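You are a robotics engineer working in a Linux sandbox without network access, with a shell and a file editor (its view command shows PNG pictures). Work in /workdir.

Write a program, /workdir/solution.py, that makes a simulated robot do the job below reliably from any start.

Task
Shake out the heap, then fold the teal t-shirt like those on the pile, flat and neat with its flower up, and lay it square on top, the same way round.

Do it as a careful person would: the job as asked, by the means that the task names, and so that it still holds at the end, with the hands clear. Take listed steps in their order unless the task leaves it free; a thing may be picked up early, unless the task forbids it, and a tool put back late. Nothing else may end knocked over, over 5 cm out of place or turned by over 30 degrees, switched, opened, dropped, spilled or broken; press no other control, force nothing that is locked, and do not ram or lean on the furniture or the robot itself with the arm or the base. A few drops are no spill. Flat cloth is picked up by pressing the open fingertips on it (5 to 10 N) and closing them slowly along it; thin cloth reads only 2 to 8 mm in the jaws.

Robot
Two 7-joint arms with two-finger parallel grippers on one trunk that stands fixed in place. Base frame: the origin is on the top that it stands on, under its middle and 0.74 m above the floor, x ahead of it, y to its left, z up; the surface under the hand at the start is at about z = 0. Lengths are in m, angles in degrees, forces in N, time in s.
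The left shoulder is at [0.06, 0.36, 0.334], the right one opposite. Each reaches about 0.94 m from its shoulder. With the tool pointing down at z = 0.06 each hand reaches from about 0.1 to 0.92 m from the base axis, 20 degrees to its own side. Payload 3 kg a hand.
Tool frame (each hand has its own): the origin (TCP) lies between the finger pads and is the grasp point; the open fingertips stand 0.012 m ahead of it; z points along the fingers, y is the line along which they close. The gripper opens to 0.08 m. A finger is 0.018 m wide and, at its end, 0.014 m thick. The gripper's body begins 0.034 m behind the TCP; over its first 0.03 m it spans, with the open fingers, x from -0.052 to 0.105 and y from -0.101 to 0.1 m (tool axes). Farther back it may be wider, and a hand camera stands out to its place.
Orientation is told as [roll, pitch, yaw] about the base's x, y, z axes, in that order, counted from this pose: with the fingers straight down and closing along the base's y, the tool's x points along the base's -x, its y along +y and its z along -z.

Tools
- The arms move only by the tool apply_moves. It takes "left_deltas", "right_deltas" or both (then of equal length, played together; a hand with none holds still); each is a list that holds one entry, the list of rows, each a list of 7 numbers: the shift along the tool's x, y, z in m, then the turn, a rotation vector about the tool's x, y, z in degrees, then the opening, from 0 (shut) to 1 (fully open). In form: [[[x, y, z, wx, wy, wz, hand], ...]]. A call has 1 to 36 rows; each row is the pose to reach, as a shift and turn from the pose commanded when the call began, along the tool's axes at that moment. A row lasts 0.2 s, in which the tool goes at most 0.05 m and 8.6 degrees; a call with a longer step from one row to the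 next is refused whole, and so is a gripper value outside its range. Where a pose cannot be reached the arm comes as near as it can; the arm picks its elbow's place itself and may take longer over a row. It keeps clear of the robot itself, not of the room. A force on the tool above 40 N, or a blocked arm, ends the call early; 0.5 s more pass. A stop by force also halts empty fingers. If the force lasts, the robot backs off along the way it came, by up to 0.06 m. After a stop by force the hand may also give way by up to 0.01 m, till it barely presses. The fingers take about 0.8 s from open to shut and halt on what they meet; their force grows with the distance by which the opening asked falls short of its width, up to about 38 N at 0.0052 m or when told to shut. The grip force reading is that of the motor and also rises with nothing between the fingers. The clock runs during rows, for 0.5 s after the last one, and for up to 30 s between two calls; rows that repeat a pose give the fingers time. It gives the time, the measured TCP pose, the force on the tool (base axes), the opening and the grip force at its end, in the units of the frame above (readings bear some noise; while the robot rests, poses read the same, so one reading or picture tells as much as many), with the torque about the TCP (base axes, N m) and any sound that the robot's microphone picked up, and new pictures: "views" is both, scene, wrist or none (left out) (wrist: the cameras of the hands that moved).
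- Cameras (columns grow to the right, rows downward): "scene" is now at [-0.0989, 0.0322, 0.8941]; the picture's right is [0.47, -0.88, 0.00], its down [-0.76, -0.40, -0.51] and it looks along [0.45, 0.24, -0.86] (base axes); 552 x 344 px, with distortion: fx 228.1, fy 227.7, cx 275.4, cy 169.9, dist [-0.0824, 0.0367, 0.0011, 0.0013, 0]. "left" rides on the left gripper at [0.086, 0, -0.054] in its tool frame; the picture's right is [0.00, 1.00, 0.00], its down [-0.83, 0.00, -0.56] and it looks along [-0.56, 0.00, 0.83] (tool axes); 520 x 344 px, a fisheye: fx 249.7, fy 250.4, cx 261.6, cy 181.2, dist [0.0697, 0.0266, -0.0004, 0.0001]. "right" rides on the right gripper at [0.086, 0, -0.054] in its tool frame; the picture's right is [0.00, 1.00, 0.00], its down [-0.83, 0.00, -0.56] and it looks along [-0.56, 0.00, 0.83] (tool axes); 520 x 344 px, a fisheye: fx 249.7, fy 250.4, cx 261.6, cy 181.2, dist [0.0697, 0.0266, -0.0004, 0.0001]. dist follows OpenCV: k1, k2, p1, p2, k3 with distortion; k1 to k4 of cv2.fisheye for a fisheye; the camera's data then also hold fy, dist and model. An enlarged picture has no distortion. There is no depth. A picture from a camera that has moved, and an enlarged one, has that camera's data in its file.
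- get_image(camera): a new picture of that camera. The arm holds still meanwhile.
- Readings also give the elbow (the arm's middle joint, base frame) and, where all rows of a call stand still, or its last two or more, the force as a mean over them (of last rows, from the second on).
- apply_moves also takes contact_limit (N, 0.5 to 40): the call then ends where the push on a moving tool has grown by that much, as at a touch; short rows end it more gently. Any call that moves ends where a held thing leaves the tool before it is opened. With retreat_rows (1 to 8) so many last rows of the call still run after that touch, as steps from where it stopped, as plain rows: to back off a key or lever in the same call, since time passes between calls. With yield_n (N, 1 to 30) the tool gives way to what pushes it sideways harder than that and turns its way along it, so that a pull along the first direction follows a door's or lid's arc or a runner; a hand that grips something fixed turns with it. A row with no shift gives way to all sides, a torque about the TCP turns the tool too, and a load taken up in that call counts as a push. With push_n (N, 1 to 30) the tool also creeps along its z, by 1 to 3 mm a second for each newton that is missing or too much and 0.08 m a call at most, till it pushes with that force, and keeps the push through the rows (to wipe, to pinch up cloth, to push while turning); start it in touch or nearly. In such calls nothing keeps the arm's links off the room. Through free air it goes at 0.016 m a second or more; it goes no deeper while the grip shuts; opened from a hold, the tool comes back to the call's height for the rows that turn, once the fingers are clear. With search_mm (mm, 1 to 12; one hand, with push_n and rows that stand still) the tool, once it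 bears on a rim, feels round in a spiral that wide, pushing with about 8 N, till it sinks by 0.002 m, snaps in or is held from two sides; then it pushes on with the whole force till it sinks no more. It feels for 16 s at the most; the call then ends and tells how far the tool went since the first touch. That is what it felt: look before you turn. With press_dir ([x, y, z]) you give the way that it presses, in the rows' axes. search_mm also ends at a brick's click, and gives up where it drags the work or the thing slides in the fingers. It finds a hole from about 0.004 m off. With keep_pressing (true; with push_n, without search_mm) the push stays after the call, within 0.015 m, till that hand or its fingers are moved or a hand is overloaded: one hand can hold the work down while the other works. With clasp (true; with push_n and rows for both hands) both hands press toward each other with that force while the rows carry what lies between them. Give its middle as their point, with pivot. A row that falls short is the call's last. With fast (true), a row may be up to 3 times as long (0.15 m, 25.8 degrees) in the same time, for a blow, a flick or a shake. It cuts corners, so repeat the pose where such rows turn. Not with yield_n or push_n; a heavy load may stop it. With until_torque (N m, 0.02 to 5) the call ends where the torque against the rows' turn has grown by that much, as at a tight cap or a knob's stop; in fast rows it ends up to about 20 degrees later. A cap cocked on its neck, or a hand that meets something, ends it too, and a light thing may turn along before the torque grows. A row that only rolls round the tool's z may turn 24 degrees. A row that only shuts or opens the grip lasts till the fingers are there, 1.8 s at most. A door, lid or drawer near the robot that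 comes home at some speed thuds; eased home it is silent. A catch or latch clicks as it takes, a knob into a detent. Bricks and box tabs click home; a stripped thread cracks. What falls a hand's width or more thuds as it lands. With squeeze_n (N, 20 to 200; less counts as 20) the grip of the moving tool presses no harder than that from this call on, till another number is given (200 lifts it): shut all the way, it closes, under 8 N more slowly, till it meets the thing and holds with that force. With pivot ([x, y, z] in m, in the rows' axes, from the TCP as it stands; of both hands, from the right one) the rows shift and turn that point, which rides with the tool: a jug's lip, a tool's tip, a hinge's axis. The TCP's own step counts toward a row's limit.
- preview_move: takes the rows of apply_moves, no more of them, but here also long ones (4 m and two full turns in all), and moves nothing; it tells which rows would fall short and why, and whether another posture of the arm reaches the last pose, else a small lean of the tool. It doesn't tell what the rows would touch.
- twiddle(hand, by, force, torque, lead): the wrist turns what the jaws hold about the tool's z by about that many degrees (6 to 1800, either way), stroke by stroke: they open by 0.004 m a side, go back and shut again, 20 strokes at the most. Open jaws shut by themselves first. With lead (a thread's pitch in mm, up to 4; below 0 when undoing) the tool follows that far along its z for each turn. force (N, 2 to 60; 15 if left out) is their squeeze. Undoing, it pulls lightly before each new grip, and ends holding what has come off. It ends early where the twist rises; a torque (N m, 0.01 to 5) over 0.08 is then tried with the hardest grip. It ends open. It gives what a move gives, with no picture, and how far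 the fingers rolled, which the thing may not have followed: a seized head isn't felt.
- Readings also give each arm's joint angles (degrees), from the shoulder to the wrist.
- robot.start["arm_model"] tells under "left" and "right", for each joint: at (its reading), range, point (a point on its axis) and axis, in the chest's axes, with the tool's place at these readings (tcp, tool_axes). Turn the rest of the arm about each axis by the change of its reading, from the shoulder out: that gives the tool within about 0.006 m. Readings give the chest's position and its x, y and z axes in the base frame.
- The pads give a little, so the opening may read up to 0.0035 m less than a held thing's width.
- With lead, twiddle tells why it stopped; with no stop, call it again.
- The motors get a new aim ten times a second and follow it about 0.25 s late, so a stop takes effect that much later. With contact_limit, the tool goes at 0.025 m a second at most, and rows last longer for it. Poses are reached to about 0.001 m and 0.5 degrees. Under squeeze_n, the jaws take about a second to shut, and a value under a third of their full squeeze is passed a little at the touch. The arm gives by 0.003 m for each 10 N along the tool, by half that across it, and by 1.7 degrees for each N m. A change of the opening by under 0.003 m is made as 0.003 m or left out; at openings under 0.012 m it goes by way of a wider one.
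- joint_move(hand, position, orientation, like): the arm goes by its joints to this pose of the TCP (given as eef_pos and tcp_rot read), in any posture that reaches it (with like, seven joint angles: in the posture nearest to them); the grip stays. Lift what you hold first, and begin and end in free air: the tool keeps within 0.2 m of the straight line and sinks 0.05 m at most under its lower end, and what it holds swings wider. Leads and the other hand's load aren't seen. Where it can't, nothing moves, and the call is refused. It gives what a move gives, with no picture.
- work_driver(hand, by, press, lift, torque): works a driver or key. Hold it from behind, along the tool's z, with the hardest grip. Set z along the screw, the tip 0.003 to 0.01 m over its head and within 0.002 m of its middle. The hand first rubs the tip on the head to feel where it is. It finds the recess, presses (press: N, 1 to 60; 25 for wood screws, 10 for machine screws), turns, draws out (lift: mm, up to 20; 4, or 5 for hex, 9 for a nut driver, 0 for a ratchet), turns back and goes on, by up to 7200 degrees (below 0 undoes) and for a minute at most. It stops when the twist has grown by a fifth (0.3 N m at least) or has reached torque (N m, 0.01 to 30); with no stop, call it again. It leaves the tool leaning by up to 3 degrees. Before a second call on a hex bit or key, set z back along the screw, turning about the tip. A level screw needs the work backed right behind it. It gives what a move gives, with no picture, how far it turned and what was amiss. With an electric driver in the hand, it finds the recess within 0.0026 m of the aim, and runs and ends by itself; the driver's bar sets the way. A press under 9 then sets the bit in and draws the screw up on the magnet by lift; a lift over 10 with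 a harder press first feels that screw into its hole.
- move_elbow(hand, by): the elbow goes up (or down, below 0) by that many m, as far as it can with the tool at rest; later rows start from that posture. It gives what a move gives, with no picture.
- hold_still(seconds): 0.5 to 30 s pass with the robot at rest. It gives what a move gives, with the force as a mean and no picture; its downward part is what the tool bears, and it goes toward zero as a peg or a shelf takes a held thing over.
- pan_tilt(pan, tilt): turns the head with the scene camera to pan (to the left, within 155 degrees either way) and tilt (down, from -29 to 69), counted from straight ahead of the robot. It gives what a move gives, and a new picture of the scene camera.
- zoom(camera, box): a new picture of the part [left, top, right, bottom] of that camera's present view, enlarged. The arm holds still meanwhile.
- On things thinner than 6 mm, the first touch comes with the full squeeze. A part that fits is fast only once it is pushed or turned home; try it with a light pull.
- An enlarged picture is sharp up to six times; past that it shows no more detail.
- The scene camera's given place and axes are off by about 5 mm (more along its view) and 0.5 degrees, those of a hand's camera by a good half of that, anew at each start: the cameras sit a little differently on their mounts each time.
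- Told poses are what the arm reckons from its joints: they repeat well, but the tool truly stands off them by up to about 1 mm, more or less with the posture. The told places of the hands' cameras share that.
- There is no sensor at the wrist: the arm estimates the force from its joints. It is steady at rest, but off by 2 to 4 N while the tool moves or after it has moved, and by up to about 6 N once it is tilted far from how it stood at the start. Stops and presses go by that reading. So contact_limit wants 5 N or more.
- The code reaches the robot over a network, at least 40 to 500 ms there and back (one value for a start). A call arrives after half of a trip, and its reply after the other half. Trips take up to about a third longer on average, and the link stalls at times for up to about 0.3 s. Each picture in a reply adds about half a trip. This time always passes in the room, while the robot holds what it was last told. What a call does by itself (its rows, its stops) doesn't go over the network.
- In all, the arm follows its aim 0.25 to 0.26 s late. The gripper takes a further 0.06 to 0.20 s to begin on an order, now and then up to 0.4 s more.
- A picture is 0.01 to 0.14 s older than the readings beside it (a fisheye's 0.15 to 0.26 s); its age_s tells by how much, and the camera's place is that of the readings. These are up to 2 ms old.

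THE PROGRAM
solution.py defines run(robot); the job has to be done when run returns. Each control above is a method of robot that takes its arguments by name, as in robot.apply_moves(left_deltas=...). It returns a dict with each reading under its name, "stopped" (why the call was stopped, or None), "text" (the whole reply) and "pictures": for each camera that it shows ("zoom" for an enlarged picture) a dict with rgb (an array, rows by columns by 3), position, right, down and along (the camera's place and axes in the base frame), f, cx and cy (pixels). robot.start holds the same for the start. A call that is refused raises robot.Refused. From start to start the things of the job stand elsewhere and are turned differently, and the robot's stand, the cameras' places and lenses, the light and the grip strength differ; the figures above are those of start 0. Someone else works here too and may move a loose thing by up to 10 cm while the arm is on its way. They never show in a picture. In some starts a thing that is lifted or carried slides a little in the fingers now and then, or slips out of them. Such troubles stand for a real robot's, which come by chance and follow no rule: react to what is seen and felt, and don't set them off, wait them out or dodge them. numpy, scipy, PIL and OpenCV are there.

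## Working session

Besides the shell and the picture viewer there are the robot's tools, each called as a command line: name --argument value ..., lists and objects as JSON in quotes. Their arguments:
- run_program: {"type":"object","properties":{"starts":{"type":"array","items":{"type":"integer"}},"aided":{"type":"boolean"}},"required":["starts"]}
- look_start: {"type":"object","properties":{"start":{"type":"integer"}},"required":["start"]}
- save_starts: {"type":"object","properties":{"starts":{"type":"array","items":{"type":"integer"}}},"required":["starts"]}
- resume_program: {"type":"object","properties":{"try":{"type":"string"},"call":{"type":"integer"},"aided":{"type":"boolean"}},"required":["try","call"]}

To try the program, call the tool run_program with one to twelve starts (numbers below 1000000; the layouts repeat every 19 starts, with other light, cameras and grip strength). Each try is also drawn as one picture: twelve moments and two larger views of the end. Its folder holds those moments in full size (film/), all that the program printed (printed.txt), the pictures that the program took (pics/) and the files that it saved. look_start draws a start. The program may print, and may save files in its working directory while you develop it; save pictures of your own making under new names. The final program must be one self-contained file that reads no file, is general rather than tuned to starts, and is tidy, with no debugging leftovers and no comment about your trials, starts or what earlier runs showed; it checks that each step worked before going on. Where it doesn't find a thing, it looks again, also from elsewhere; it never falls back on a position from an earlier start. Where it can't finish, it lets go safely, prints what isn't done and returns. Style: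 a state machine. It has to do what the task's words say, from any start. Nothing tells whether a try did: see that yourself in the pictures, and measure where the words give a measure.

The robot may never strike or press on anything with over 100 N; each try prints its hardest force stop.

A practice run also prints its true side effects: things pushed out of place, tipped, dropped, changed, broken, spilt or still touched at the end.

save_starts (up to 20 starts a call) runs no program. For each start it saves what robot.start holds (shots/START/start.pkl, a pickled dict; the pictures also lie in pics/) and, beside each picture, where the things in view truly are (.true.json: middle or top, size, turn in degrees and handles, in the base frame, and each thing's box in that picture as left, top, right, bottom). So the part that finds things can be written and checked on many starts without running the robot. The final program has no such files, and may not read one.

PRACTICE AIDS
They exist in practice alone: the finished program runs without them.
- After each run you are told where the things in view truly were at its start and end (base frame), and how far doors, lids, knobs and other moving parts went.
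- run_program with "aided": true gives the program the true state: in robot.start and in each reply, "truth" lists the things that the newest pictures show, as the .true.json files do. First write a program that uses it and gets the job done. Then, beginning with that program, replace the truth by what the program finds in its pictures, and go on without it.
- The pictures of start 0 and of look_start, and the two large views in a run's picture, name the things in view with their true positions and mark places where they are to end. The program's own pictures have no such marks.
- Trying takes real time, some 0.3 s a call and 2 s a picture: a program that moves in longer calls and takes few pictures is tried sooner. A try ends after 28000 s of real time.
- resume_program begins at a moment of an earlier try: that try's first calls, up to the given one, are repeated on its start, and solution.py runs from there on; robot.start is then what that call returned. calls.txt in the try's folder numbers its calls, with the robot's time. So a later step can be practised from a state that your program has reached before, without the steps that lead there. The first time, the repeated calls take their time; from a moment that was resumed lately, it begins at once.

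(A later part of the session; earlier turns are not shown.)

run_program --starts '[0,2,3,4,5,6,7,8,10,11,12,17]' --aided true

```text
start 0: the program crashed; ended at 23 s after 18 calls; force stops 0; side effects: tee is still touched; picture: runs/006_start0/film.png
truly, at the start (base frame, m): teal t-shirt middle [0.209, 0.113, 0.035], its own corners (two of the hem, then the upper outer ends) [[0.216, 0.157, 0.001], [0.236, 0.107, 0.002], [0.219, -0.002, 0.001], [0.151, 0.153, 0.001]], the middle of its top edge [0.208, 0.084, 0.056], 18% lying open; folded teal t-shirt middle [0.163, 0.562, 0.031], turned -107.0 degrees; folded teal t-shirt middle [0.172, 0.563, 0.01], turned -110.0 degrees; purple cloth middle [0.517, 0.684, 0.016], its own corners [[0.483, 0.796, 0.001], [0.429, 0.661, 0.013], [0.491, 0.526, 0.022], [0.628, 0.707, 0.001]], 37% lying open; window handle middle [0.779, -0.093, 0.587], turned to 0.0 degrees (shut 0.0, open 90.0)
truly, at the end (base frame, m): teal t-shirt middle [0.435, -0.004, 0.528], its own corners (two of the hem, then the upper outer ends) [[0.507, 0.04, 0.389], [0.453, 0.004, 0.432], [0.431, -0.102, 0.528], [0.372, -0.016, 0.412]], the middle of its top edge [0.43, -0.032, 0.618], 14% lying open; window handle middle [0.779, -0.093, 0.587], turned to 0.0 degrees (shut 0.0, open 90.0)
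truly, parts that move: window handle turns from 0 (shut) to 90 (open) degrees: 0 at the start, 0 to 0 on the way, 0 at the end
0.618], "top_z": 0.647, "lies_open": 0.14}
TIP 0.3027824513156693 None true 0 [0.508 0.038 0.389]
#11 TRUE {"own_corners": [[0.508, 0.038, 0.389], [0.453, 0.004, 0.432], [0.431, -0.102, 0.528], [0.372, -0.017, 0.412]], "neck": [0.43, -0.032, 0.618], "top_z": 0.647, "lies_open": 0.14}
#12 apply t=19.0 w=268 | l 0.543 0.178 0.252 F -0.9 -0.1 -0.9 w 0.0799 q -6 31 1 119 80 112 31
#12 TRUE {"own_corners": [[0.508, 0.038, 0.389], [0.453, 0.004, 0.432], [0.431, -0.102, 0.528], [0.373, -0.017, 0.412]], "neck": [0.43, -0.032, 0.618], "top_z": 0.647, "lies_open": 0.14}
#13 apply t=20.2 w=303 | l 0.443 0.177 0.253 F 1.4 0.4 -0.5 w 0.0799 q -6 20 1 138 77 111 22
#13 TRUE {"own_corners": [[0.507, 0.039, 0.389], [0.453, 0.004, 0.432], [0.431, -0.102, 0.528], [0.372, -0.016, 0.412]], "neck": [0.43, -0.032, 0.618], "top_z": 0.647, "lies_open": 0.14}
#14 TRUE {"own_corners": [[0.506, 0.04, 0.389], [0.453, 0.004, 0.432], [0.431, -0.102, 0.528], [0.372, -0.016, 0.412]], "neck": [0.43, -0.032, 0.618], "top_z": 0.647, "lies_open": 0.14}
TIP 0.30266758876835487 None true 0 [0.506 0.04  0.389]
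#15 TRUE {"own_corners": [[0.506, 0.041, 0.389], [0.453, 0.005, 0.432], [0.431, -0.102, 0.528], [0.372, -0.016, 0.412]], "neck": [0.43, -0.032, 0.618], "top_z": 0.647, "lies_open": 0.14}
#16 apply t=21.7 w=350 | l 0.543 0.177 0.253 F -0.6 0.5 -0.3 w 0.0799 q -6 31 2 119 80 112 31
#16 TRUE {"own_corners": [[0.508, 0.038, 0.389], [0.454, 0.004, 0.432], [0.431, -0.102, 0.529], [0.373, -0.017, 0.412]], "neck": [0.43, -0.032, 0.619], "top_z": 0.647, "lies_open": 0.14}
#17 apply t=22.9 w=382 | l 0.442 0.177 0.253 F 2.9 0.7 -0.9 w 0.0799 q -7 20 2 138 77 111 22
#17 TRUE {"own_corners": [[0.508, 0.039, 0.389], [0.453, 0.004, 0.432], [0.431, -0.102, 0.528], [0.372, -0.017, 0.412]], "neck": [0.43, -0.032, 0.618], "top_z": 0.647, "lies_open": 0.14}
#18 TRUE {"own_corners": [[0.507, 0.04, 0.389], [0.453, 0.004, 0.432], [0.431, -0.102, 0.528], [0.372, -0.016, 0.412]], "neck": [0.43, -0.032, 0.618], "top_z": 0.647, "lies_open": 0.14}
TIP 0.30266758876835487 None true 0 [0.507 0.04  0.389]
Traceback (most recent call last):
  File "solution.py", line 340, in run
    L = regrasp(g, A, B, ax)
  File "solution.py", line 310, in regrasp
    raise RuntimeError('no grasp')
RuntimeError: no grasp

start 2: the program crashed; ended at 24 s after 18 calls; force stops 0; side effects: tee is still touched; picture: runs/006_start2/film.png
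truly, at the start (base frame, m): teal t-shirt middle [0.209, 0.113, 0.035], its own corners (two of the hem, then the upper outer ends) [[0.216, 0.157, 0.001], [0.236, 0.107, 0.002], [0.219, -0.003, 0.001], [0.151, 0.153, 0.001]], the middle of its top edge [0.208, 0.083, 0.056], 18% lying open; folded teal t-shirt middle [0.226, 0.519, 0.031], turned -84.0 degrees; purple cloth middle [0.518, 0.683, 0.016], its own corners [[0.483, 0.795, 0.001], [0.429, 0.661, 0.013], [0.491, 0.526, 0.022], [0.628, 0.707, 0.001]], 37% lying open; folded teal t-shirt middle [0.238, 0.527, 0.01], turned -87.0 degrees
truly, at the end (base frame, m): teal t-shirt middle [0.435, -0.002, 0.529], its own corners (two of the hem, then the upper outer ends) [[0.492, 0.035, 0.388], [0.464, 0.003, 0.438], [0.432, -0.1, 0.524], [0.371, -0.012, 0.411]], the middle of its top edge [0.43, -0.032, 0.616], 14% lying open; window handle middle [0.779, -0.094, 0.587], turned to 0.0 degrees (shut 0.0, open 90.0)
truly, parts that move: window handle turns from 0 (shut) to 90 (open) degrees: 0 at the start, 0 to 0 on the way, 0 at the end
32, 0.616], "top_z": 0.645, "lies_open": 0.14}
TIP 0.31396735993614755 None true 0 [0.492 0.036 0.388]
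#11 TRUE {"own_corners": [[0.493, 0.034, 0.388], [0.465, 0.002, 0.438], [0.432, -0.1, 0.524], [0.372, -0.013, 0.411]], "neck": [0.43, -0.032, 0.616], "top_z": 0.645, "lies_open": 0.14}
#12 apply t=19.7 w=281 | l 0.543 0.177 0.264 F -1.7 0.5 -4.0 w 0.0800 q -1 30 -4 119 82 115 32
#12 TRUE {"own_corners": [[0.493, 0.035, 0.388], [0.465, 0.003, 0.438], [0.432, -0.101, 0.524], [0.372, -0.013, 0.411]], "neck": [0.43, -0.032, 0.616], "top_z": 0.645, "lies_open": 0.14}
#13 apply t=21.0 w=314 | l 0.442 0.178 0.263 F -0.6 1.7 -4.7 w 0.0800 q -1 19 -4 138 78 113 23
#13 TRUE {"own_corners": [[0.492, 0.035, 0.388], [0.464, 0.003, 0.437], [0.432, -0.1, 0.524], [0.372, -0.012, 0.411]], "neck": [0.43, -0.032, 0.616], "top_z": 0.645, "lies_open": 0.14}
#14 TRUE {"own_corners": [[0.492, 0.036, 0.388], [0.464, 0.003, 0.438], [0.432, -0.1, 0.524], [0.371, -0.012, 0.411]], "neck": [0.43, -0.032, 0.616], "top_z": 0.645, "lies_open": 0.14}
TIP 0.31397300700824915 None true 0 [0.492 0.036 0.388]
#15 TRUE {"own_corners": [[0.492, 0.035, 0.388], [0.464, 0.003, 0.438], [0.432, -0.1, 0.524], [0.371, -0.012, 0.411]], "neck": [0.43, -0.032, 0.616], "top_z": 0.645, "lies_open": 0.14}
#16 apply t=22.7 w=352 | l 0.543 0.177 0.264 F -1.7 1.2 -4.1 w 0.0800 q -0 30 -5 119 82 115 32
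#16 TRUE {"own_corners": [[0.492, 0.035, 0.388], [0.465, 0.003, 0.438], [0.432, -0.101, 0.524], [0.372, -0.013, 0.411]], "neck": [0.43, -0.032, 0.616], "top_z": 0.645, "lies_open": 0.14}
#17 apply t=24.0 w=375 | l 0.442 0.178 0.264 F -1.4 2.3 -4.6 w 0.0800 q -0 19 -6 138 78 113 23
#17 TRUE {"own_corners": [[0.492, 0.035, 0.388], [0.464, 0.003, 0.437], [0.432, -0.1, 0.524], [0.372, -0.012, 0.411]], "neck": [0.43, -0.032, 0.616], "top_z": 0.645, "lies_open": 0.14}
#18 TRUE {"own_corners": [[0.492, 0.036, 0.388], [0.464, 0.003, 0.438], [0.432, -0.1, 0.524], [0.371, -0.012, 0.411]], "neck": [0.43, -0.032, 0.616], "top_z": 0.645, "lies_open": 0.14}
TIP 0.31396604227049985 None true 0 [0.492 0.036 0.388]
Traceback (most recent call last):
  File "solution.py", line 340, in run
    L = regrasp(g, A, B, ax)
  File "solution.py", line 310, in regrasp
    raise RuntimeError('no grasp')
RuntimeError: no grasp

start 3: the program ran to its end; ended at 74 s after 36 calls; force stops 0; side effects: none; picture: runs/006_start3/film.png
truly, at the start (base frame, m): teal t-shirt middle [0.206, 0.091, 0.032], its own corners (two of the hem, then the upper outer ends) [[0.285, 0.095, 0.001], [0.213, 0.086, 0.001], [0.157, 0.189, 0.001], [0.261, 0.014, 0.001]], the middle of its top edge [0.122, 0.113, 0.005], 21% lying open; purple cloth middle [0.518, 0.683, 0.016], its own corners [[0.483, 0.795, 0.001], [0.429, 0.661, 0.013], [0.491, 0.526, 0.022], [0.628, 0.707, 0.001]], 37% lying open; folded teal t-shirt middle [0.182, 0.556, 0.031], turned -100.0 degrees; folded teal t-shirt middle [0.192, 0.553, 0.01], turned -102.0 degrees
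truly, at the end (base frame, m): teal t-shirt middle [0.495, -0.021, 0.006], its own corners (two of the hem, then the upper outer ends) [[0.296, -0.182, 0.002], [0.311, 0.136, 0.009], [0.589, 0.22, 0.008], [0.558, -0.222, 0.012]], the middle of its top edge [0.485, -0.006, 0.006], 67% lying open; window handle middle [0.779, -0.094, 0.587], turned to 0.0 degrees (shut 0.0, open 90.0)
truly, parts that move: window handle turns from 0 (shut) to 90 (open) degrees: 0 at the start, 0 to 0 on the way, 0 at the end
0.1 4.0 w 0.0029 q 36 4 -16 145 102 101 32
L 0.4145766977857193
#22 apply t=43.7 w=607 | l 0.355 0.223 0.360 F 2.0 -2.5 -0.1 w 0.0025 q 0 -38 -4 158 52 82 59 | r 0.355 -0.222 0.360 F -1.1 2.0 2.7 w 0.0029 q 15 -40 -16 159 46 75 64
#23 TRUE {"own_corners": [[0.364, -0.258, 0.361], [0.393, -0.033, 0.177], [0.36, 0.247, 0.365], [0.383, -0.129, 0.096]], "neck": [0.401, 0.118, 0.179], "top_z": 0.386, "lies_open": 0.21}
#24 apply t=47.4 w=657 | l 0.575 0.223 0.030 F 0.7 -1.5 0.2 w 0.0025 q 15 31 -1 127 51 26 57 | r 0.575 -0.222 0.030 F -0.4 0.6 2.5 w 0.0029 q 31 32 -16 126 61 32 51
#25 TRUE {"own_corners": [[0.579, -0.252, 0.051], [0.405, -0.035, 0.008], [0.578, 0.239, 0.048], [0.37, -0.123, 0.002]], "neck": [0.412, 0.123, 0.007], "top_z": 0.058, "lies_open": 0.49}
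HELD {'left': 2, 'right': 0} [np.float64(0.02474427777743342), np.float64(0.03660303555051732)]
#26 apply t=49.1 w=674 | r 0.576 -0.222 0.030 F -1.8 1.9 0.3 w 0.0482 q 31 32 -16 126 61 32 52
#27 apply t=54.6 w=713 | r 0.418 -0.106 0.100 F -1.7 1.5 -0.4 w 0.0482 q 40 12 -4 141 0 39 -45
#28 apply t=56.0 w=724 | r 0.388 -0.105 0.019 F -2.6 -0.5 5.3 w 0.0403 q 42 23 -4 143 3 25 -44
#29 apply t=59.9 w=752 | r 0.391 -0.104 0.017 F -2.5 1.0 16.8 w 0.0050 q 42 24 -3 143 3 25 -44
PINCH 0 [('right', 0.005)]
#30 apply t=65.5 w=807 | l 0.345 0.200 0.480 F 1.4 -3.9 -0.1 w 0.0025 q 19 -50 -4 145 26 77 102 | r 0.345 -0.200 0.480 F -0.3 3.8 0.3 w 0.0047 q 12 -50 1 144 30 80 98
#31 TRUE {"own_corners": [[0.33, -0.185, 0.188], [0.341, 0.123, 0.205], [0.351, 0.216, 0.494], [0.343, -0.171, 0.474]], "neck": [0.34, -0.018, 0.382], "top_z": 0.5, "lies_open": 0.13}
#32 apply t=69.6 w=846 | l 0.565 0.204 0.025 F -0.5 -3.6 -0.4 w 0.0025 q 41 34 -22 126 61 30 56 | r 0.565 -0.203 0.026 F -1.3 2.0 4.4 w 0.0047 q 31 32 -13 127 53 26 60
#33 TRUE {"own_corners": [[0.285, -0.183, 0.002], [0.316, 0.131, 0.01], [0.572, 0.215, 0.044], [0.563, -0.176, 0.017]], "neck": [0.488, -0.022, 0.006], "top_z": 0.046, "lies_open": 0.64}
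#34 apply t=71.3 w=860 | l 0.565 0.205 0.025 F -0.1 -0.5 0.7 w 0.0482 q 40 34 -22 126 61 30 56 | r 0.565 -0.205 0.025 F -0.9 1.5 1.6 w 0.0482 q 31 32 -13 127 53 26 61
#35 apply t=73.7 w=872 | l 0.495 0.200 0.400 F 1.3 -0.9 0.5 w 0.0482 q 50 -23 -31 131 3 63 109 | r 0.494 -0.360 0.400 F -1.2 0.3 0.1 w 0.0482 q 26 -25 -28 132 4 70 89
#36 TRUE {"own_corners": [[0.296, -0.182, 0.002], [0.311, 0.136, 0.009], [0.589, 0.22, 0.008], [0.558, -0.222, 0.012]], "neck": [0.485, -0.006, 0.006], "top_z": 0.037, "lies_open": 0.67}

start 4: the program ran to its end; ended at 58 s after 31 calls; force stops 0; side effects: tee is still touched; picture: runs/006_start4/film.png
truly, at the start (base frame, m): teal t-shirt middle [0.109, 0.113, 0.035], its own corners (two of the hem, then the upper outer ends) [[0.116, 0.157, 0.001], [0.136, 0.107, 0.002], [0.119, -0.002, 0.001], [0.051, 0.153, 0.001]], the middle of its top edge [0.108, 0.083, 0.056], 18% lying open; purple cloth middle [0.417, 0.684, 0.016], its own corners [[0.383, 0.796, 0.001], [0.329, 0.661, 0.013], [0.391, 0.526, 0.022], [0.528, 0.707, 0.001]], 37% lying open
truly, at the end (base frame, m): teal t-shirt middle [0.259, -0.18, 0.275], its own corners (two of the hem, then the upper outer ends) [[0.291, -0.129, 0.03], [0.206, -0.197, 0.175], [0.241, -0.218, 0.44], [0.252, -0.222, 0.122]], the middle of its top edge [0.298, -0.22, 0.375], 10% lying open
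truly, parts that move: window handle turns from 0 (shut) to 90 (open) degrees: 0 at the start, 0 to 0 on the way, 0 at the end
0.006, 0.307], [0.308, -0.023, 0.49]], "neck": [0.408, -0.078, 0.371], "top_z": 0.773, "lies_open": 0.1}
#19 TRUE {"own_corners": [[0.378, 0.008, 0.737], [0.316, 0.001, 0.574], [0.356, 0.007, 0.306], [0.308, -0.023, 0.49]], "neck": [0.41, -0.077, 0.371], "top_z": 0.773, "lies_open": 0.1}
TIP 0.2697414001211491 (array([ 0.36592351, -0.02314841,  0.30813868]), array([ 0.36834171, -0.02328061,  0.33013868])) true 2 [0.356 0.007 0.306]
#20 apply t=35.0 w=538 | r 0.367 -0.021 0.331 F -0.3 1.5 -0.9 w 0.0799 q 44 1 -25 150 101 101 29
#21 apply t=37.2 w=556 | r 0.368 -0.020 0.331 F 0.1 1.7 -0.4 w 0.0036 q 44 1 -25 150 102 101 29
L 0.4198613188806259
#22 apply t=40.2 w=589 | l 0.255 0.224 0.360 F 0.9 0.1 2.6 w 0.0029 q -3 -64 -5 172 48 90 68 | r 0.255 -0.225 0.360 F 0.6 0.8 0.6 w 0.0036 q 10 -67 -16 173 40 82 75
#23 TRUE {"own_corners": [[0.258, 0.236, 0.35], [0.239, 0.04, 0.178], [0.254, -0.224, 0.315], [0.223, -0.043, 0.256]], "neck": [0.295, -0.2, 0.34], "top_z": 0.389, "lies_open": 0.21}
#24 apply t=41.6 w=607 | l 0.250 0.224 0.327 F -0.1 -0.6 2.0 w 0.0029 q -30 -65 17 174 59 107 52 | r 0.250 -0.225 0.328 F -0.7 0.5 -0.7 w 0.0036 q -28 -65 16 174 58 106 53 left hand out of reach, approached as far as the arm can: row 2 (row 2: the arm would meet the robot's body; short by 0.022 m and 0.0 degrees) right hand out of reach, approached as far as the arm can: row 2 (row 2: the arm would meet the robot's body; short by 0.023 m and 0.0 degrees)
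#25 TRUE {"own_corners": [[0.253, 0.236, 0.317], [0.237, 0.04, 0.145], [0.248, -0.223, 0.283], [0.218, -0.043, 0.224]], "neck": [0.289, -0.199, 0.307], "top_z": 0.357, "lies_open": 0.21}
HELD {'left': 0, 'right': 2} [np.float64(0.015353175567289), np.float64(0.044965208773005874)]
#26 apply t=43.1 w=626 | l 0.250 0.224 0.326 F 0.0 0.1 2.2 w 0.0480 q -29 -66 17 174 59 107 52
#27 apply t=48.3 w=667 | l 0.256 -0.067 0.100 F -0.8 -0.4 -0.9 w 0.0480 q 12 27 52 133 -30 47 8
#28 apply t=49.7 w=677 | l 0.226 -0.067 0.017 F -1.6 0.1 -0.4 w 0.0401 q 22 38 41 132 -42 40 18
#29 apply t=52.7 w=696 | l 0.228 -0.067 0.015 F 5.1 2.7 7.7 w 0.0000 q 23 38 40 132 -43 39 19
PINCH 1 [('left', 0.0)]
#30 apply t=58.3 w=732 | l 0.247 0.200 0.477 F -0.3 -0.7 0.6 w 0.0000 q -22 -73 16 150 46 108 85 | r 0.245 -0.200 0.480 F -0.4 -0.3 0.0 w 0.0036 q -28 -76 18 149 48 112 82
#31 TRUE {"own_corners": [[0.29, -0.128, 0.03], [0.205, -0.196, 0.175], [0.241, -0.218, 0.44], [0.252, -0.221, 0.122]], "neck": [0.298, -0.22, 0.374], "top_z": 0.51, "lies_open": 0.1}

start 5: the program crashed; ended at 41 s after 27 calls; force stops 0; side effects: tee is still touched; picture: runs/006_start5/film.png
truly, at the start (base frame, m): teal t-shirt middle [0.209, 0.087, 0.035], its own corners (two of the hem, then the upper outer ends) [[0.202, 0.043, 0.001], [0.182, 0.093, 0.002], [0.199, 0.203, 0.001], [0.267, 0.047, 0.001]], the middle of its top edge [0.21, 0.117, 0.056], 18% lying open; purple cloth middle [0.518, 0.683, 0.016], its own corners [[0.483, 0.795, 0.001], [0.429, 0.661, 0.013], [0.491, 0.526, 0.022], [0.628, 0.707, 0.001]], 37% lying open; folded teal t-shirt middle [0.259, 0.552, 0.031], turned -75.0 degrees; folded teal t-shirt middle [0.269, 0.564, 0.01], turned -77.0 degrees
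truly, at the end (base frame, m): teal t-shirt middle [0.444, -0.022, 0.517], its own corners (two of the hem, then the upper outer ends) [[0.458, 0.022, 0.742], [0.432, -0.083, 0.535], [0.389, -0.038, 0.297], [0.481, 0.026, 0.455]], the middle of its top edge [0.455, -0.037, 0.355], 10% lying open; window handle middle [0.779, -0.094, 0.587], turned to 0.0 degrees (shut 0.0, open 90.0)
truly, parts that move: window handle turns from 0 (shut) to 90 (open) degrees: 0 at the start, 0 to 0 on the way, 0 at the end
3, "lies_open": 0.1}
TIP 0.22752600227788145 None true 2 [ 0.39  -0.038  0.297]
#20 TRUE {"own_corners": [[0.458, 0.022, 0.742], [0.432, -0.085, 0.536], [0.39, -0.042, 0.297], [0.483, 0.023, 0.455]], "neck": [0.456, -0.041, 0.355], "top_z": 0.773, "lies_open": 0.09}
#21 apply t=37.0 w=580 | r 0.543 -0.177 0.177 F 0.7 1.4 -1.1 w 0.0795 q 18 45 -25 113 89 126 24
#21 TRUE {"own_corners": [[0.458, 0.023, 0.742], [0.432, -0.083, 0.535], [0.388, -0.038, 0.297], [0.483, 0.025, 0.455]], "neck": [0.455, -0.039, 0.355], "top_z": 0.773, "lies_open": 0.1}
#22 apply t=38.2 w=590 | r 0.443 -0.177 0.178 F 3.2 1.9 -1.1 w 0.0795 q 22 37 -28 132 82 124 13
#22 TRUE {"own_corners": [[0.458, 0.022, 0.742], [0.431, -0.082, 0.535], [0.389, -0.036, 0.297], [0.483, 0.026, 0.455]], "neck": [0.455, -0.037, 0.355], "top_z": 0.773, "lies_open": 0.1}
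#23 TRUE {"own_corners": [[0.458, 0.022, 0.742], [0.431, -0.083, 0.535], [0.389, -0.037, 0.297], [0.483, 0.025, 0.455]], "neck": [0.455, -0.038, 0.355], "top_z": 0.773, "lies_open": 0.09}
TIP 0.22752464697755848 None true 2 [ 0.389 -0.037  0.297]
#24 TRUE {"own_corners": [[0.458, 0.022, 0.742], [0.431, -0.083, 0.536], [0.389, -0.039, 0.297], [0.482, 0.024, 0.455]], "neck": [0.455, -0.039, 0.355], "top_z": 0.773, "lies_open": 0.1}
#25 apply t=39.7 w=602 | r 0.543 -0.177 0.174 F 1.6 1.1 -1.9 w 0.0795 q 18 46 -25 113 89 126 24
#25 TRUE {"own_corners": [[0.458, 0.023, 0.742], [0.432, -0.083, 0.535], [0.388, -0.038, 0.297], [0.482, 0.026, 0.455]], "neck": [0.455, -0.037, 0.355], "top_z": 0.773, "lies_open": 0.1}
#26 apply t=40.9 w=613 | r 0.443 -0.177 0.173 F 3.7 2.0 -1.6 w 0.0795 q 23 38 -28 131 83 124 12
#26 TRUE {"own_corners": [[0.458, 0.022, 0.742], [0.432, -0.083, 0.535], [0.389, -0.037, 0.297], [0.481, 0.027, 0.455]], "neck": [0.456, -0.036, 0.355], "top_z": 0.773, "lies_open": 0.1}
#27 TRUE {"own_corners": [[0.458, 0.022, 0.742], [0.432, -0.083, 0.535], [0.389, -0.038, 0.297], [0.481, 0.027, 0.455]], "neck": [0.455, -0.037, 0.355], "top_z": 0.773, "lies_open": 0.1}
TIP 0.22313464067370514 None true 2 [ 0.389 -0.038  0.297]
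Traceback (most recent call last):
  File "solution.py", line 345, in run
    L = regrasp(g, A, B, ax)
  File "solution.py", line 310, in regrasp
    raise RuntimeError('no grasp')
RuntimeError: no grasp

start 6: the program crashed; ended at 27 s after 18 calls; force stops 0; side effects: tee is still touched; picture: runs/006_start6/film.png
truly, at the start (base frame, m): teal t-shirt middle [0.212, -0.191, 0.032], its own corners (two of the hem, then the upper outer ends) [[0.133, -0.195, 0.001], [0.205, -0.186, 0.001], [0.261, -0.289, 0.001], [0.157, -0.114, 0.001]], the middle of its top edge [0.296, -0.213, 0.005], 20% lying open
truly, at the end (base frame, m): teal t-shirt middle [0.429, -0.062, 0.535], its own corners (two of the hem, then the upper outer ends) [[0.395, -0.081, 0.448], [0.429, -0.059, 0.503], [0.494, -0.121, 0.472], [0.362, -0.003, 0.37]], the middle of its top edge [0.494, -0.041, 0.471], 13% lying open
truly, parts that move: window handle turns from 0 (shut) to 90 (open) degrees: 0 at the start, 0 to 0 on the way, 0 at the end
z": 0.645, "lies_open": 0.13}
TIP 0.2610802483698149 None true 3 [ 0.363 -0.003  0.37 ]
#11 TRUE {"own_corners": [[0.396, -0.081, 0.448], [0.43, -0.059, 0.503], [0.494, -0.12, 0.472], [0.362, -0.003, 0.37]], "neck": [0.495, -0.041, 0.471], "top_z": 0.645, "lies_open": 0.13}
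#12 apply t=22.0 w=358 | r 0.542 -0.237 0.206 F 2.9 0.6 1.3 w 0.0800 q -2 39 -10 114 77 120 26
#12 TRUE {"own_corners": [[0.395, -0.081, 0.448], [0.43, -0.059, 0.503], [0.494, -0.12, 0.472], [0.362, -0.003, 0.37]], "neck": [0.494, -0.041, 0.471], "top_z": 0.645, "lies_open": 0.13}
#13 apply t=24.0 w=404 | r 0.443 -0.237 0.207 F 3.4 1.0 1.0 w 0.0800 q -2 30 -11 132 70 118 16
#13 TRUE {"own_corners": [[0.396, -0.08, 0.448], [0.43, -0.059, 0.503], [0.494, -0.12, 0.472], [0.363, -0.002, 0.37]], "neck": [0.495, -0.04, 0.471], "top_z": 0.645, "lies_open": 0.13}
#14 TRUE {"own_corners": [[0.396, -0.08, 0.448], [0.43, -0.059, 0.503], [0.494, -0.12, 0.472], [0.363, -0.002, 0.37]], "neck": [0.495, -0.04, 0.471], "top_z": 0.645, "lies_open": 0.13}
TIP 0.25626296870500476 None true 3 [ 0.363 -0.002  0.37 ]
#15 TRUE {"own_corners": [[0.396, -0.081, 0.448], [0.43, -0.059, 0.503], [0.494, -0.12, 0.472], [0.362, -0.003, 0.37]], "neck": [0.495, -0.041, 0.471], "top_z": 0.645, "lies_open": 0.13}
#16 apply t=25.8 w=439 | r 0.543 -0.236 0.206 F 1.8 2.4 -1.4 w 0.0800 q -2 39 -10 114 77 120 26
#16 TRUE {"own_corners": [[0.396, -0.08, 0.448], [0.43, -0.059, 0.503], [0.494, -0.12, 0.472], [0.363, -0.002, 0.37]], "neck": [0.495, -0.04, 0.471], "top_z": 0.645, "lies_open": 0.13}
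#17 apply t=27.1 w=463 | r 0.442 -0.237 0.206 F 4.2 1.6 0.3 w 0.0800 q -2 30 -11 132 70 118 16
#17 TRUE {"own_corners": [[0.395, -0.081, 0.448], [0.43, -0.059, 0.503], [0.494, -0.121, 0.472], [0.363, -0.003, 0.37]], "neck": [0.495, -0.041, 0.471], "top_z": 0.645, "lies_open": 0.13}
#18 TRUE {"own_corners": [[0.395, -0.081, 0.448], [0.429, -0.059, 0.503], [0.494, -0.121, 0.472], [0.362, -0.003, 0.37]], "neck": [0.494, -0.041, 0.471], "top_z": 0.644, "lies_open": 0.13}
TIP 0.2562659815297763 None true 3 [ 0.362 -0.003  0.37 ]
Traceback (most recent call last):
  File "solution.py", line 340, in run
    L = regrasp(g, A, B, ax)
  File "solution.py", line 310, in regrasp
    raise RuntimeError('no grasp')
RuntimeError: no grasp

start 7: the program crashed; ended at 25 s after 18 calls; force stops 0; side effects: tee is still touched; picture: runs/006_start7/film.png
truly, at the start (base frame, m): teal t-shirt middle [0.212, -0.191, 0.032], its own corners (two of the hem, then the upper outer ends) [[0.133, -0.195, 0.001], [0.205, -0.186, 0.001], [0.262, -0.289, 0.001], [0.157, -0.114, 0.001]], the middle of its top edge [0.296, -0.213, 0.005], 20% lying open
truly, at the end (base frame, m): teal t-shirt middle [0.43, -0.061, 0.535], its own corners (two of the hem, then the upper outer ends) [[0.396, -0.087, 0.445], [0.43, -0.06, 0.501], [0.497, -0.122, 0.474], [0.365, -0.002, 0.367]], the middle of its top edge [0.496, -0.047, 0.472], 13% lying open
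truly, parts that move: window handle turns from 0 (shut) to 90 (open) degrees: 0 at the start, 0 to 0 on the way, 0 at the end
en": 0.13}
TIP 0.2637325511739176 None true 3 [ 0.366 -0.001  0.367]
#11 TRUE {"own_corners": [[0.396, -0.087, 0.445], [0.43, -0.06, 0.501], [0.497, -0.122, 0.474], [0.366, -0.001, 0.367]], "neck": [0.496, -0.047, 0.472], "top_z": 0.644, "lies_open": 0.13}
#12 apply t=19.9 w=315 | r 0.543 -0.237 0.209 F 0.6 -2.9 -3.0 w 0.0800 q -12 38 0 114 73 115 28
#12 TRUE {"own_corners": [[0.396, -0.086, 0.445], [0.43, -0.06, 0.501], [0.497, -0.122, 0.474], [0.365, -0.001, 0.368]], "neck": [0.496, -0.046, 0.472], "top_z": 0.644, "lies_open": 0.13}
#13 apply t=21.2 w=352 | r 0.442 -0.238 0.210 F -0.2 -1.5 -3.2 w 0.0800 q -12 28 -1 133 68 114 18
#13 TRUE {"own_corners": [[0.396, -0.086, 0.445], [0.43, -0.06, 0.501], [0.497, -0.122, 0.474], [0.366, -0.001, 0.367]], "neck": [0.496, -0.047, 0.472], "top_z": 0.644, "lies_open": 0.13}
#14 TRUE {"own_corners": [[0.396, -0.087, 0.445], [0.43, -0.06, 0.501], [0.497, -0.122, 0.474], [0.365, -0.002, 0.367]], "neck": [0.496, -0.047, 0.472], "top_z": 0.644, "lies_open": 0.13}
TIP 0.25947947982316555 None true 3 [ 0.365 -0.002  0.367]
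#15 TRUE {"own_corners": [[0.396, -0.086, 0.445], [0.43, -0.06, 0.501], [0.497, -0.122, 0.474], [0.366, -0.001, 0.367]], "neck": [0.496, -0.047, 0.472], "top_z": 0.644, "lies_open": 0.13}
#16 apply t=23.0 w=395 | r 0.543 -0.237 0.209 F -0.4 -2.0 -2.4 w 0.0800 q -12 38 1 114 73 115 28
#16 TRUE {"own_corners": [[0.396, -0.086, 0.445], [0.43, -0.06, 0.501], [0.497, -0.122, 0.474], [0.365, -0.001, 0.368]], "neck": [0.497, -0.046, 0.472], "top_z": 0.644, "lies_open": 0.13}
#17 apply t=24.3 w=418 | r 0.443 -0.237 0.210 F 0.3 -3.9 -3.4 w 0.0800 q -12 28 -2 133 68 114 18
#17 TRUE {"own_corners": [[0.396, -0.086, 0.445], [0.43, -0.06, 0.501], [0.497, -0.122, 0.474], [0.367, -0.001, 0.367]], "neck": [0.496, -0.047, 0.472], "top_z": 0.644, "lies_open": 0.13}
#18 TRUE {"own_corners": [[0.396, -0.086, 0.445], [0.43, -0.06, 0.501], [0.497, -0.122, 0.474], [0.365, -0.002, 0.367]], "neck": [0.496, -0.047, 0.472], "top_z": 0.644, "lies_open": 0.13}
TIP 0.25947947982316555 None true 3 [ 0.365 -0.002  0.367]
Traceback (most recent call last):
  File "solution.py", line 340, in run
    L = regrasp(g, A, B, ax)
  File "solution.py", line 310, in regrasp
    raise RuntimeError('no grasp')
RuntimeError: no grasp

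start 8: the program ran to its end; ended at 63 s after 31 calls; force stops 0; side effects: tee is still touched; picture: runs/006_start8/film.png
truly, at the start (base frame, m): teal t-shirt middle [0.106, 0.091, 0.032], its own corners (two of the hem, then the upper outer ends) [[0.185, 0.095, 0.001], [0.113, 0.086, 0.001], [0.057, 0.189, 0.001], [0.161, 0.014, 0.001]], the middle of its top edge [0.022, 0.113, 0.005], 21% lying open; purple cloth middle [0.417, 0.684, 0.016], its own corners [[0.383, 0.796, 0.001], [0.329, 0.661, 0.013], [0.391, 0.526, 0.022], [0.528, 0.707, 0.001]], 37% lying open; folded teal t-shirt middle [0.181, 0.567, 0.031], turned -86.0 degrees; folded teal t-shirt middle [0.193, 0.573, 0.01], turned -89.0 degrees
truly, at the end (base frame, m): teal t-shirt middle [0.253, 0.179, 0.237], its own corners (two of the hem, then the upper outer ends) [[0.176, 0.166, 0.007], [0.303, 0.17, 0.173], [0.254, 0.219, 0.487], [0.272, 0.204, 0.034]], the middle of its top edge [0.323, 0.256, 0.285], 9% lying open
truly, parts that move: window handle turns from 0 (shut) to 90 (open) degrees: 0 at the start, 0 to 0 on the way, 0 at the end
 [0.399, 0.004, 0.327]], "neck": [0.473, 0.018, 0.566], "top_z": 0.773, "lies_open": 0.1}
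#19 TRUE {"own_corners": [[0.419, -0.061, 0.306], [0.435, -0.072, 0.465], [0.38, 0.022, 0.742], [0.398, 0.003, 0.327]], "neck": [0.472, 0.017, 0.566], "top_z": 0.773, "lies_open": 0.1}
TIP 0.2937206031058308 (array([ 0.41988879, -0.0602894 ,  0.30583595]), array([ 0.40430074, -0.05867047,  0.32783595])) true 0 [ 0.419 -0.061  0.306]
#20 apply t=39.5 w=560 | r 0.404 -0.056 0.329 F -0.7 -0.3 -2.5 w 0.0799 q 33 5 -21 146 96 106 30
#21 apply t=41.5 w=579 | r 0.404 -0.056 0.329 F -0.9 -0.5 -2.6 w 0.0035 q 33 5 -21 146 96 106 30
L 0.4221640488850914
#22 apply t=44.6 w=608 | l 0.255 0.226 0.360 F 2.8 -1.4 -2.2 w 0.0024 q -5 -64 -4 172 49 92 66 | r 0.255 -0.227 0.359 F 0.4 0.3 -0.2 w 0.0032 q 7 -66 -14 173 42 84 73
#23 TRUE {"own_corners": [[0.271, -0.248, 0.351], [0.273, -0.038, 0.176], [0.267, 0.244, 0.359], [0.267, -0.13, 0.092]], "neck": [0.288, 0.115, 0.175], "top_z": 0.386, "lies_open": 0.19}
#24 apply t=46.2 w=627 | l 0.250 0.226 0.328 F 1.2 0.0 -0.9 w 0.0024 q -28 -65 15 174 58 106 53 | r 0.250 -0.226 0.328 F -1.9 -0.5 -1.2 w 0.0032 q -28 -65 16 174 58 106 52 left hand out of reach, approached as far as the arm can: row 2 (row 2: the arm would meet the robot's body; short by 0.023 m and 0.0 degrees) right hand out of reach, approached as far as the arm can: row 2 (row 2: the arm would meet the robot's body; short by 0.023 m and 0.0 degrees)
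#25 TRUE {"own_corners": [[0.266, -0.247, 0.319], [0.268, -0.037, 0.144], [0.262, 0.244, 0.327], [0.256, -0.129, 0.059]], "neck": [0.278, 0.116, 0.142], "top_z": 0.354, "lies_open": 0.19}
HELD {'left': 2, 'right': 0} [np.float64(0.021596759016111657), np.float64(0.0278661084473595)]
#26 apply t=47.7 w=646 | r 0.250 -0.226 0.328 F -1.8 -0.9 -0.7 w 0.0475 q -28 -65 16 174 58 106 52
#27 apply t=52.9 w=685 | r 0.286 -0.103 0.101 F -0.1 -2.0 1.5 w 0.0475 q -3 0 52 159 -1 32 -30
#28 apply t=54.3 w=696 | r 0.257 -0.104 0.017 F -0.7 -1.2 1.9 w 0.0397 q 9 21 33 157 -40 22 1
#29 apply t=57.2 w=711 | r 0.260 -0.103 0.015 F 7.6 -4.9 11.6 w 0.0000 q 10 22 32 156 -41 21 2
PINCH 0 [('right', 0.0)]
#30 apply t=63.0 w=743 | l 0.244 0.200 0.480 F 2.6 -0.9 -1.6 w 0.0024 q -27 -75 17 149 48 112 82 | r 0.244 -0.201 0.480 F 0.0 0.2 -0.3 w 0.0000 q -26 -75 17 149 48 111 83
#31 TRUE {"own_corners": [[0.177, 0.165, 0.007], [0.303, 0.17, 0.173], [0.254, 0.219, 0.487], [0.271, 0.204, 0.033]], "neck": [0.323, 0.256, 0.285], "top_z": 0.504, "lies_open": 0.09}

start 10: the program crashed; ended at 55 s after 27 calls; force stops 0; side effects: tee is still touched; picture: runs/006_start10/film.png
truly, at the start (base frame, m): teal t-shirt middle [0.209, -0.187, 0.035], its own corners (two of the hem, then the upper outer ends) [[0.216, -0.143, 0.001], [0.236, -0.193, 0.002], [0.219, -0.302, 0.001], [0.151, -0.147, 0.001]], the middle of its top edge [0.208, -0.216, 0.056], 18% lying open
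truly, at the end (base frame, m): teal t-shirt middle [0.442, -0.034, 0.529], its own corners (two of the hem, then the upper outer ends) [[0.456, -0.075, 0.717], [0.485, -0.068, 0.536], [0.427, -0.012, 0.305], [0.423, -0.07, 0.466]], the middle of its top edge [0.47, -0.002, 0.376], 9% lying open; folded teal t-shirt middle [0.223, 0.153, 0.031], turned -111.0 degrees; folded teal t-shirt middle [0.233, 0.157, 0.01], turned -114.0 degrees; purple cloth middle [0.517, 0.384, 0.016], its own corners [[0.483, 0.496, 0.001], [0.429, 0.361, 0.013], [0.491, 0.226, 0.022], [0.628, 0.407, 0.001]], 37% lying open
truly, parts that move: window handle turns from 0 (shut) to 90 (open) degrees: 0 at the start, 0 to 0 on the way, 0 at the end
s_open": 0.09}
TIP 0.2201062317570015 None true 2 [ 0.427 -0.012  0.305]
#20 TRUE {"own_corners": [[0.456, -0.074, 0.717], [0.486, -0.067, 0.536], [0.428, -0.012, 0.305], [0.424, -0.07, 0.466]], "neck": [0.47, -0.002, 0.376], "top_z": 0.771, "lies_open": 0.09}
#21 apply t=46.6 w=661 | l 0.543 0.117 0.176 F 0.3 0.2 -3.1 w 0.0799 q 18 43 -17 114 92 118 25
#21 TRUE {"own_corners": [[0.456, -0.075, 0.717], [0.486, -0.068, 0.536], [0.427, -0.012, 0.305], [0.423, -0.07, 0.466]], "neck": [0.47, -0.002, 0.376], "top_z": 0.771, "lies_open": 0.09}
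#22 apply t=48.5 w=673 | l 0.442 0.117 0.175 F 3.3 -0.4 -2.3 w 0.0799 q 22 34 -18 132 88 116 14
#22 TRUE {"own_corners": [[0.456, -0.074, 0.717], [0.486, -0.068, 0.536], [0.428, -0.013, 0.305], [0.424, -0.071, 0.466]], "neck": [0.471, -0.003, 0.376], "top_z": 0.771, "lies_open": 0.09}
#23 TRUE {"own_corners": [[0.456, -0.075, 0.717], [0.485, -0.068, 0.536], [0.427, -0.011, 0.305], [0.423, -0.07, 0.466]], "neck": [0.47, -0.001, 0.376], "top_z": 0.771, "lies_open": 0.09}
TIP 0.225557812874303 None true 2 [ 0.427 -0.011  0.305]
#24 TRUE {"own_corners": [[0.456, -0.075, 0.717], [0.486, -0.068, 0.536], [0.427, -0.012, 0.305], [0.424, -0.07, 0.466]], "neck": [0.47, -0.002, 0.376], "top_z": 0.771, "lies_open": 0.09}
#25 apply t=52.0 w=693 | l 0.543 0.117 0.170 F 0.7 -0.6 -2.1 w 0.0799 q 18 44 -17 113 92 118 24
#25 TRUE {"own_corners": [[0.456, -0.075, 0.717], [0.486, -0.068, 0.536], [0.427, -0.012, 0.305], [0.423, -0.07, 0.466]], "neck": [0.47, -0.002, 0.376], "top_z": 0.771, "lies_open": 0.09}
#26 apply t=53.9 w=704 | l 0.442 0.117 0.171 F 2.8 -0.1 -3.0 w 0.0799 q 22 35 -18 132 88 116 14
#26 TRUE {"own_corners": [[0.456, -0.075, 0.717], [0.485, -0.068, 0.536], [0.428, -0.013, 0.305], [0.424, -0.071, 0.466]], "neck": [0.47, -0.003, 0.376], "top_z": 0.771, "lies_open": 0.09}
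#27 TRUE {"own_corners": [[0.456, -0.075, 0.717], [0.486, -0.068, 0.536], [0.427, -0.012, 0.305], [0.423, -0.07, 0.466]], "neck": [0.47, -0.002, 0.376], "top_z": 0.771, "lies_open": 0.09}
TIP 0.22013228820574604 None true 2 [ 0.427 -0.012  0.305]
Traceback (most recent call last):
  File "solution.py", line 345, in run
    L = regrasp(g, A, B, ax)
  File "solution.py", line 310, in regrasp
    raise RuntimeError('no grasp')
RuntimeError: no grasp

start 11: the program crashed; ended at 26 s after 18 calls; force stops 0; side effects: tee is still touched; picture: runs/006_start11/film.png
truly, at the start (base frame, m): teal t-shirt middle [0.212, 0.109, 0.032], its own corners (two of the hem, then the upper outer ends) [[0.133, 0.105, 0.001], [0.205, 0.114, 0.001], [0.261, 0.011, 0.001], [0.157, 0.186, 0.001]], the middle of its top edge [0.296, 0.087, 0.005], 20% lying open; folded teal t-shirt middle [0.248, 0.52, 0.031], turned -97.0 degrees; folded teal t-shirt middle [0.258, 0.516, 0.01], turned -99.0 degrees; purple cloth middle [0.517, 0.684, 0.016], its own corners [[0.483, 0.796, 0.001], [0.429, 0.661, 0.013], [0.491, 0.526, 0.022], [0.628, 0.707, 0.001]], 37% lying open; window handle middle [0.779, -0.093, 0.587], turned to 0.0 degrees (shut 0.0, open 90.0)
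truly, at the end (base frame, m): teal t-shirt middle [0.431, -0.006, 0.534], its own corners (two of the hem, then the upper outer ends) [[0.385, -0.037, 0.467], [0.426, -0.029, 0.52], [0.463, -0.053, 0.461], [0.362, -0.01, 0.357]], the middle of its top edge [0.523, -0.004, 0.479], 13% lying open; window handle middle [0.779, -0.093, 0.587], turned to 0.0 degrees (shut 0.0, open 90.0); folded teal t-shirt middle [0.248, 0.52, 0.031], turned -97.0 degrees; folded teal t-shirt middle [0.258, 0.516, 0.01], turned -99.0 degrees
truly, parts that move: window handle turns from 0 (shut) to 90 (open) degrees: 0 at the start, 0 to 0 on the way, 0 at the end
0.65, "lies_open": 0.13}
TIP 0.23991365965011657 None true 3 [ 0.362 -0.01   0.357]
#11 TRUE {"own_corners": [[0.385, -0.037, 0.467], [0.426, -0.029, 0.52], [0.463, -0.053, 0.461], [0.363, -0.01, 0.357]], "neck": [0.523, -0.003, 0.479], "top_z": 0.65, "lies_open": 0.13}
#12 apply t=20.9 w=335 | l 0.542 0.178 0.190 F -2.6 -0.1 -2.7 w 0.0800 q -6 40 2 115 78 111 26
#12 TRUE {"own_corners": [[0.385, -0.038, 0.467], [0.426, -0.029, 0.52], [0.463, -0.053, 0.461], [0.362, -0.01, 0.358]], "neck": [0.523, -0.003, 0.479], "top_z": 0.65, "lies_open": 0.13}
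#13 apply t=22.3 w=362 | l 0.442 0.177 0.190 F -1.9 -0.1 -2.9 w 0.0800 q -6 31 1 134 75 110 16
#13 TRUE {"own_corners": [[0.385, -0.037, 0.467], [0.426, -0.029, 0.52], [0.463, -0.053, 0.461], [0.363, -0.01, 0.357]], "neck": [0.523, -0.003, 0.479], "top_z": 0.65, "lies_open": 0.13}
#14 TRUE {"own_corners": [[0.385, -0.038, 0.467], [0.426, -0.029, 0.52], [0.463, -0.053, 0.461], [0.362, -0.01, 0.357]], "neck": [0.523, -0.003, 0.479], "top_z": 0.65, "lies_open": 0.13}
TIP 0.23972053618736155 None true 3 [ 0.362 -0.01   0.357]
#15 TRUE {"own_corners": [[0.385, -0.037, 0.467], [0.426, -0.029, 0.52], [0.463, -0.053, 0.461], [0.363, -0.01, 0.357]], "neck": [0.523, -0.004, 0.479], "top_z": 0.65, "lies_open": 0.13}
#16 apply t=24.2 w=394 | l 0.542 0.177 0.190 F -2.4 -0.1 -2.7 w 0.0800 q -7 40 2 115 78 111 26
#16 TRUE {"own_corners": [[0.385, -0.038, 0.467], [0.426, -0.029, 0.52], [0.463, -0.053, 0.461], [0.362, -0.01, 0.358]], "neck": [0.523, -0.003, 0.479], "top_z": 0.651, "lies_open": 0.13}
#17 apply t=25.6 w=417 | l 0.442 0.177 0.190 F -1.4 -0.4 -2.3 w 0.0800 q -6 31 1 133 75 110 16
#17 TRUE {"own_corners": [[0.385, -0.037, 0.467], [0.426, -0.029, 0.52], [0.463, -0.053, 0.461], [0.363, -0.01, 0.357]], "neck": [0.523, -0.003, 0.479], "top_z": 0.65, "lies_open": 0.13}
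#18 TRUE {"own_corners": [[0.385, -0.038, 0.467], [0.426, -0.029, 0.52], [0.462, -0.053, 0.461], [0.362, -0.01, 0.358]], "neck": [0.523, -0.003, 0.479], "top_z": 0.65, "lies_open": 0.13}
TIP 0.23972053618736155 None true 3 [ 0.362 -0.01   0.358]
Traceback (most recent call last):
  File "solution.py", line 340, in run
    L = regrasp(g, A, B, ax)
  File "solution.py", line 310, in regrasp
    raise RuntimeError('no grasp')
RuntimeError: no grasp

start 12: the program crashed; ended at 40 s after 27 calls; force stops 0; side effects: tee is still touched; picture: runs/006_start12/film.png
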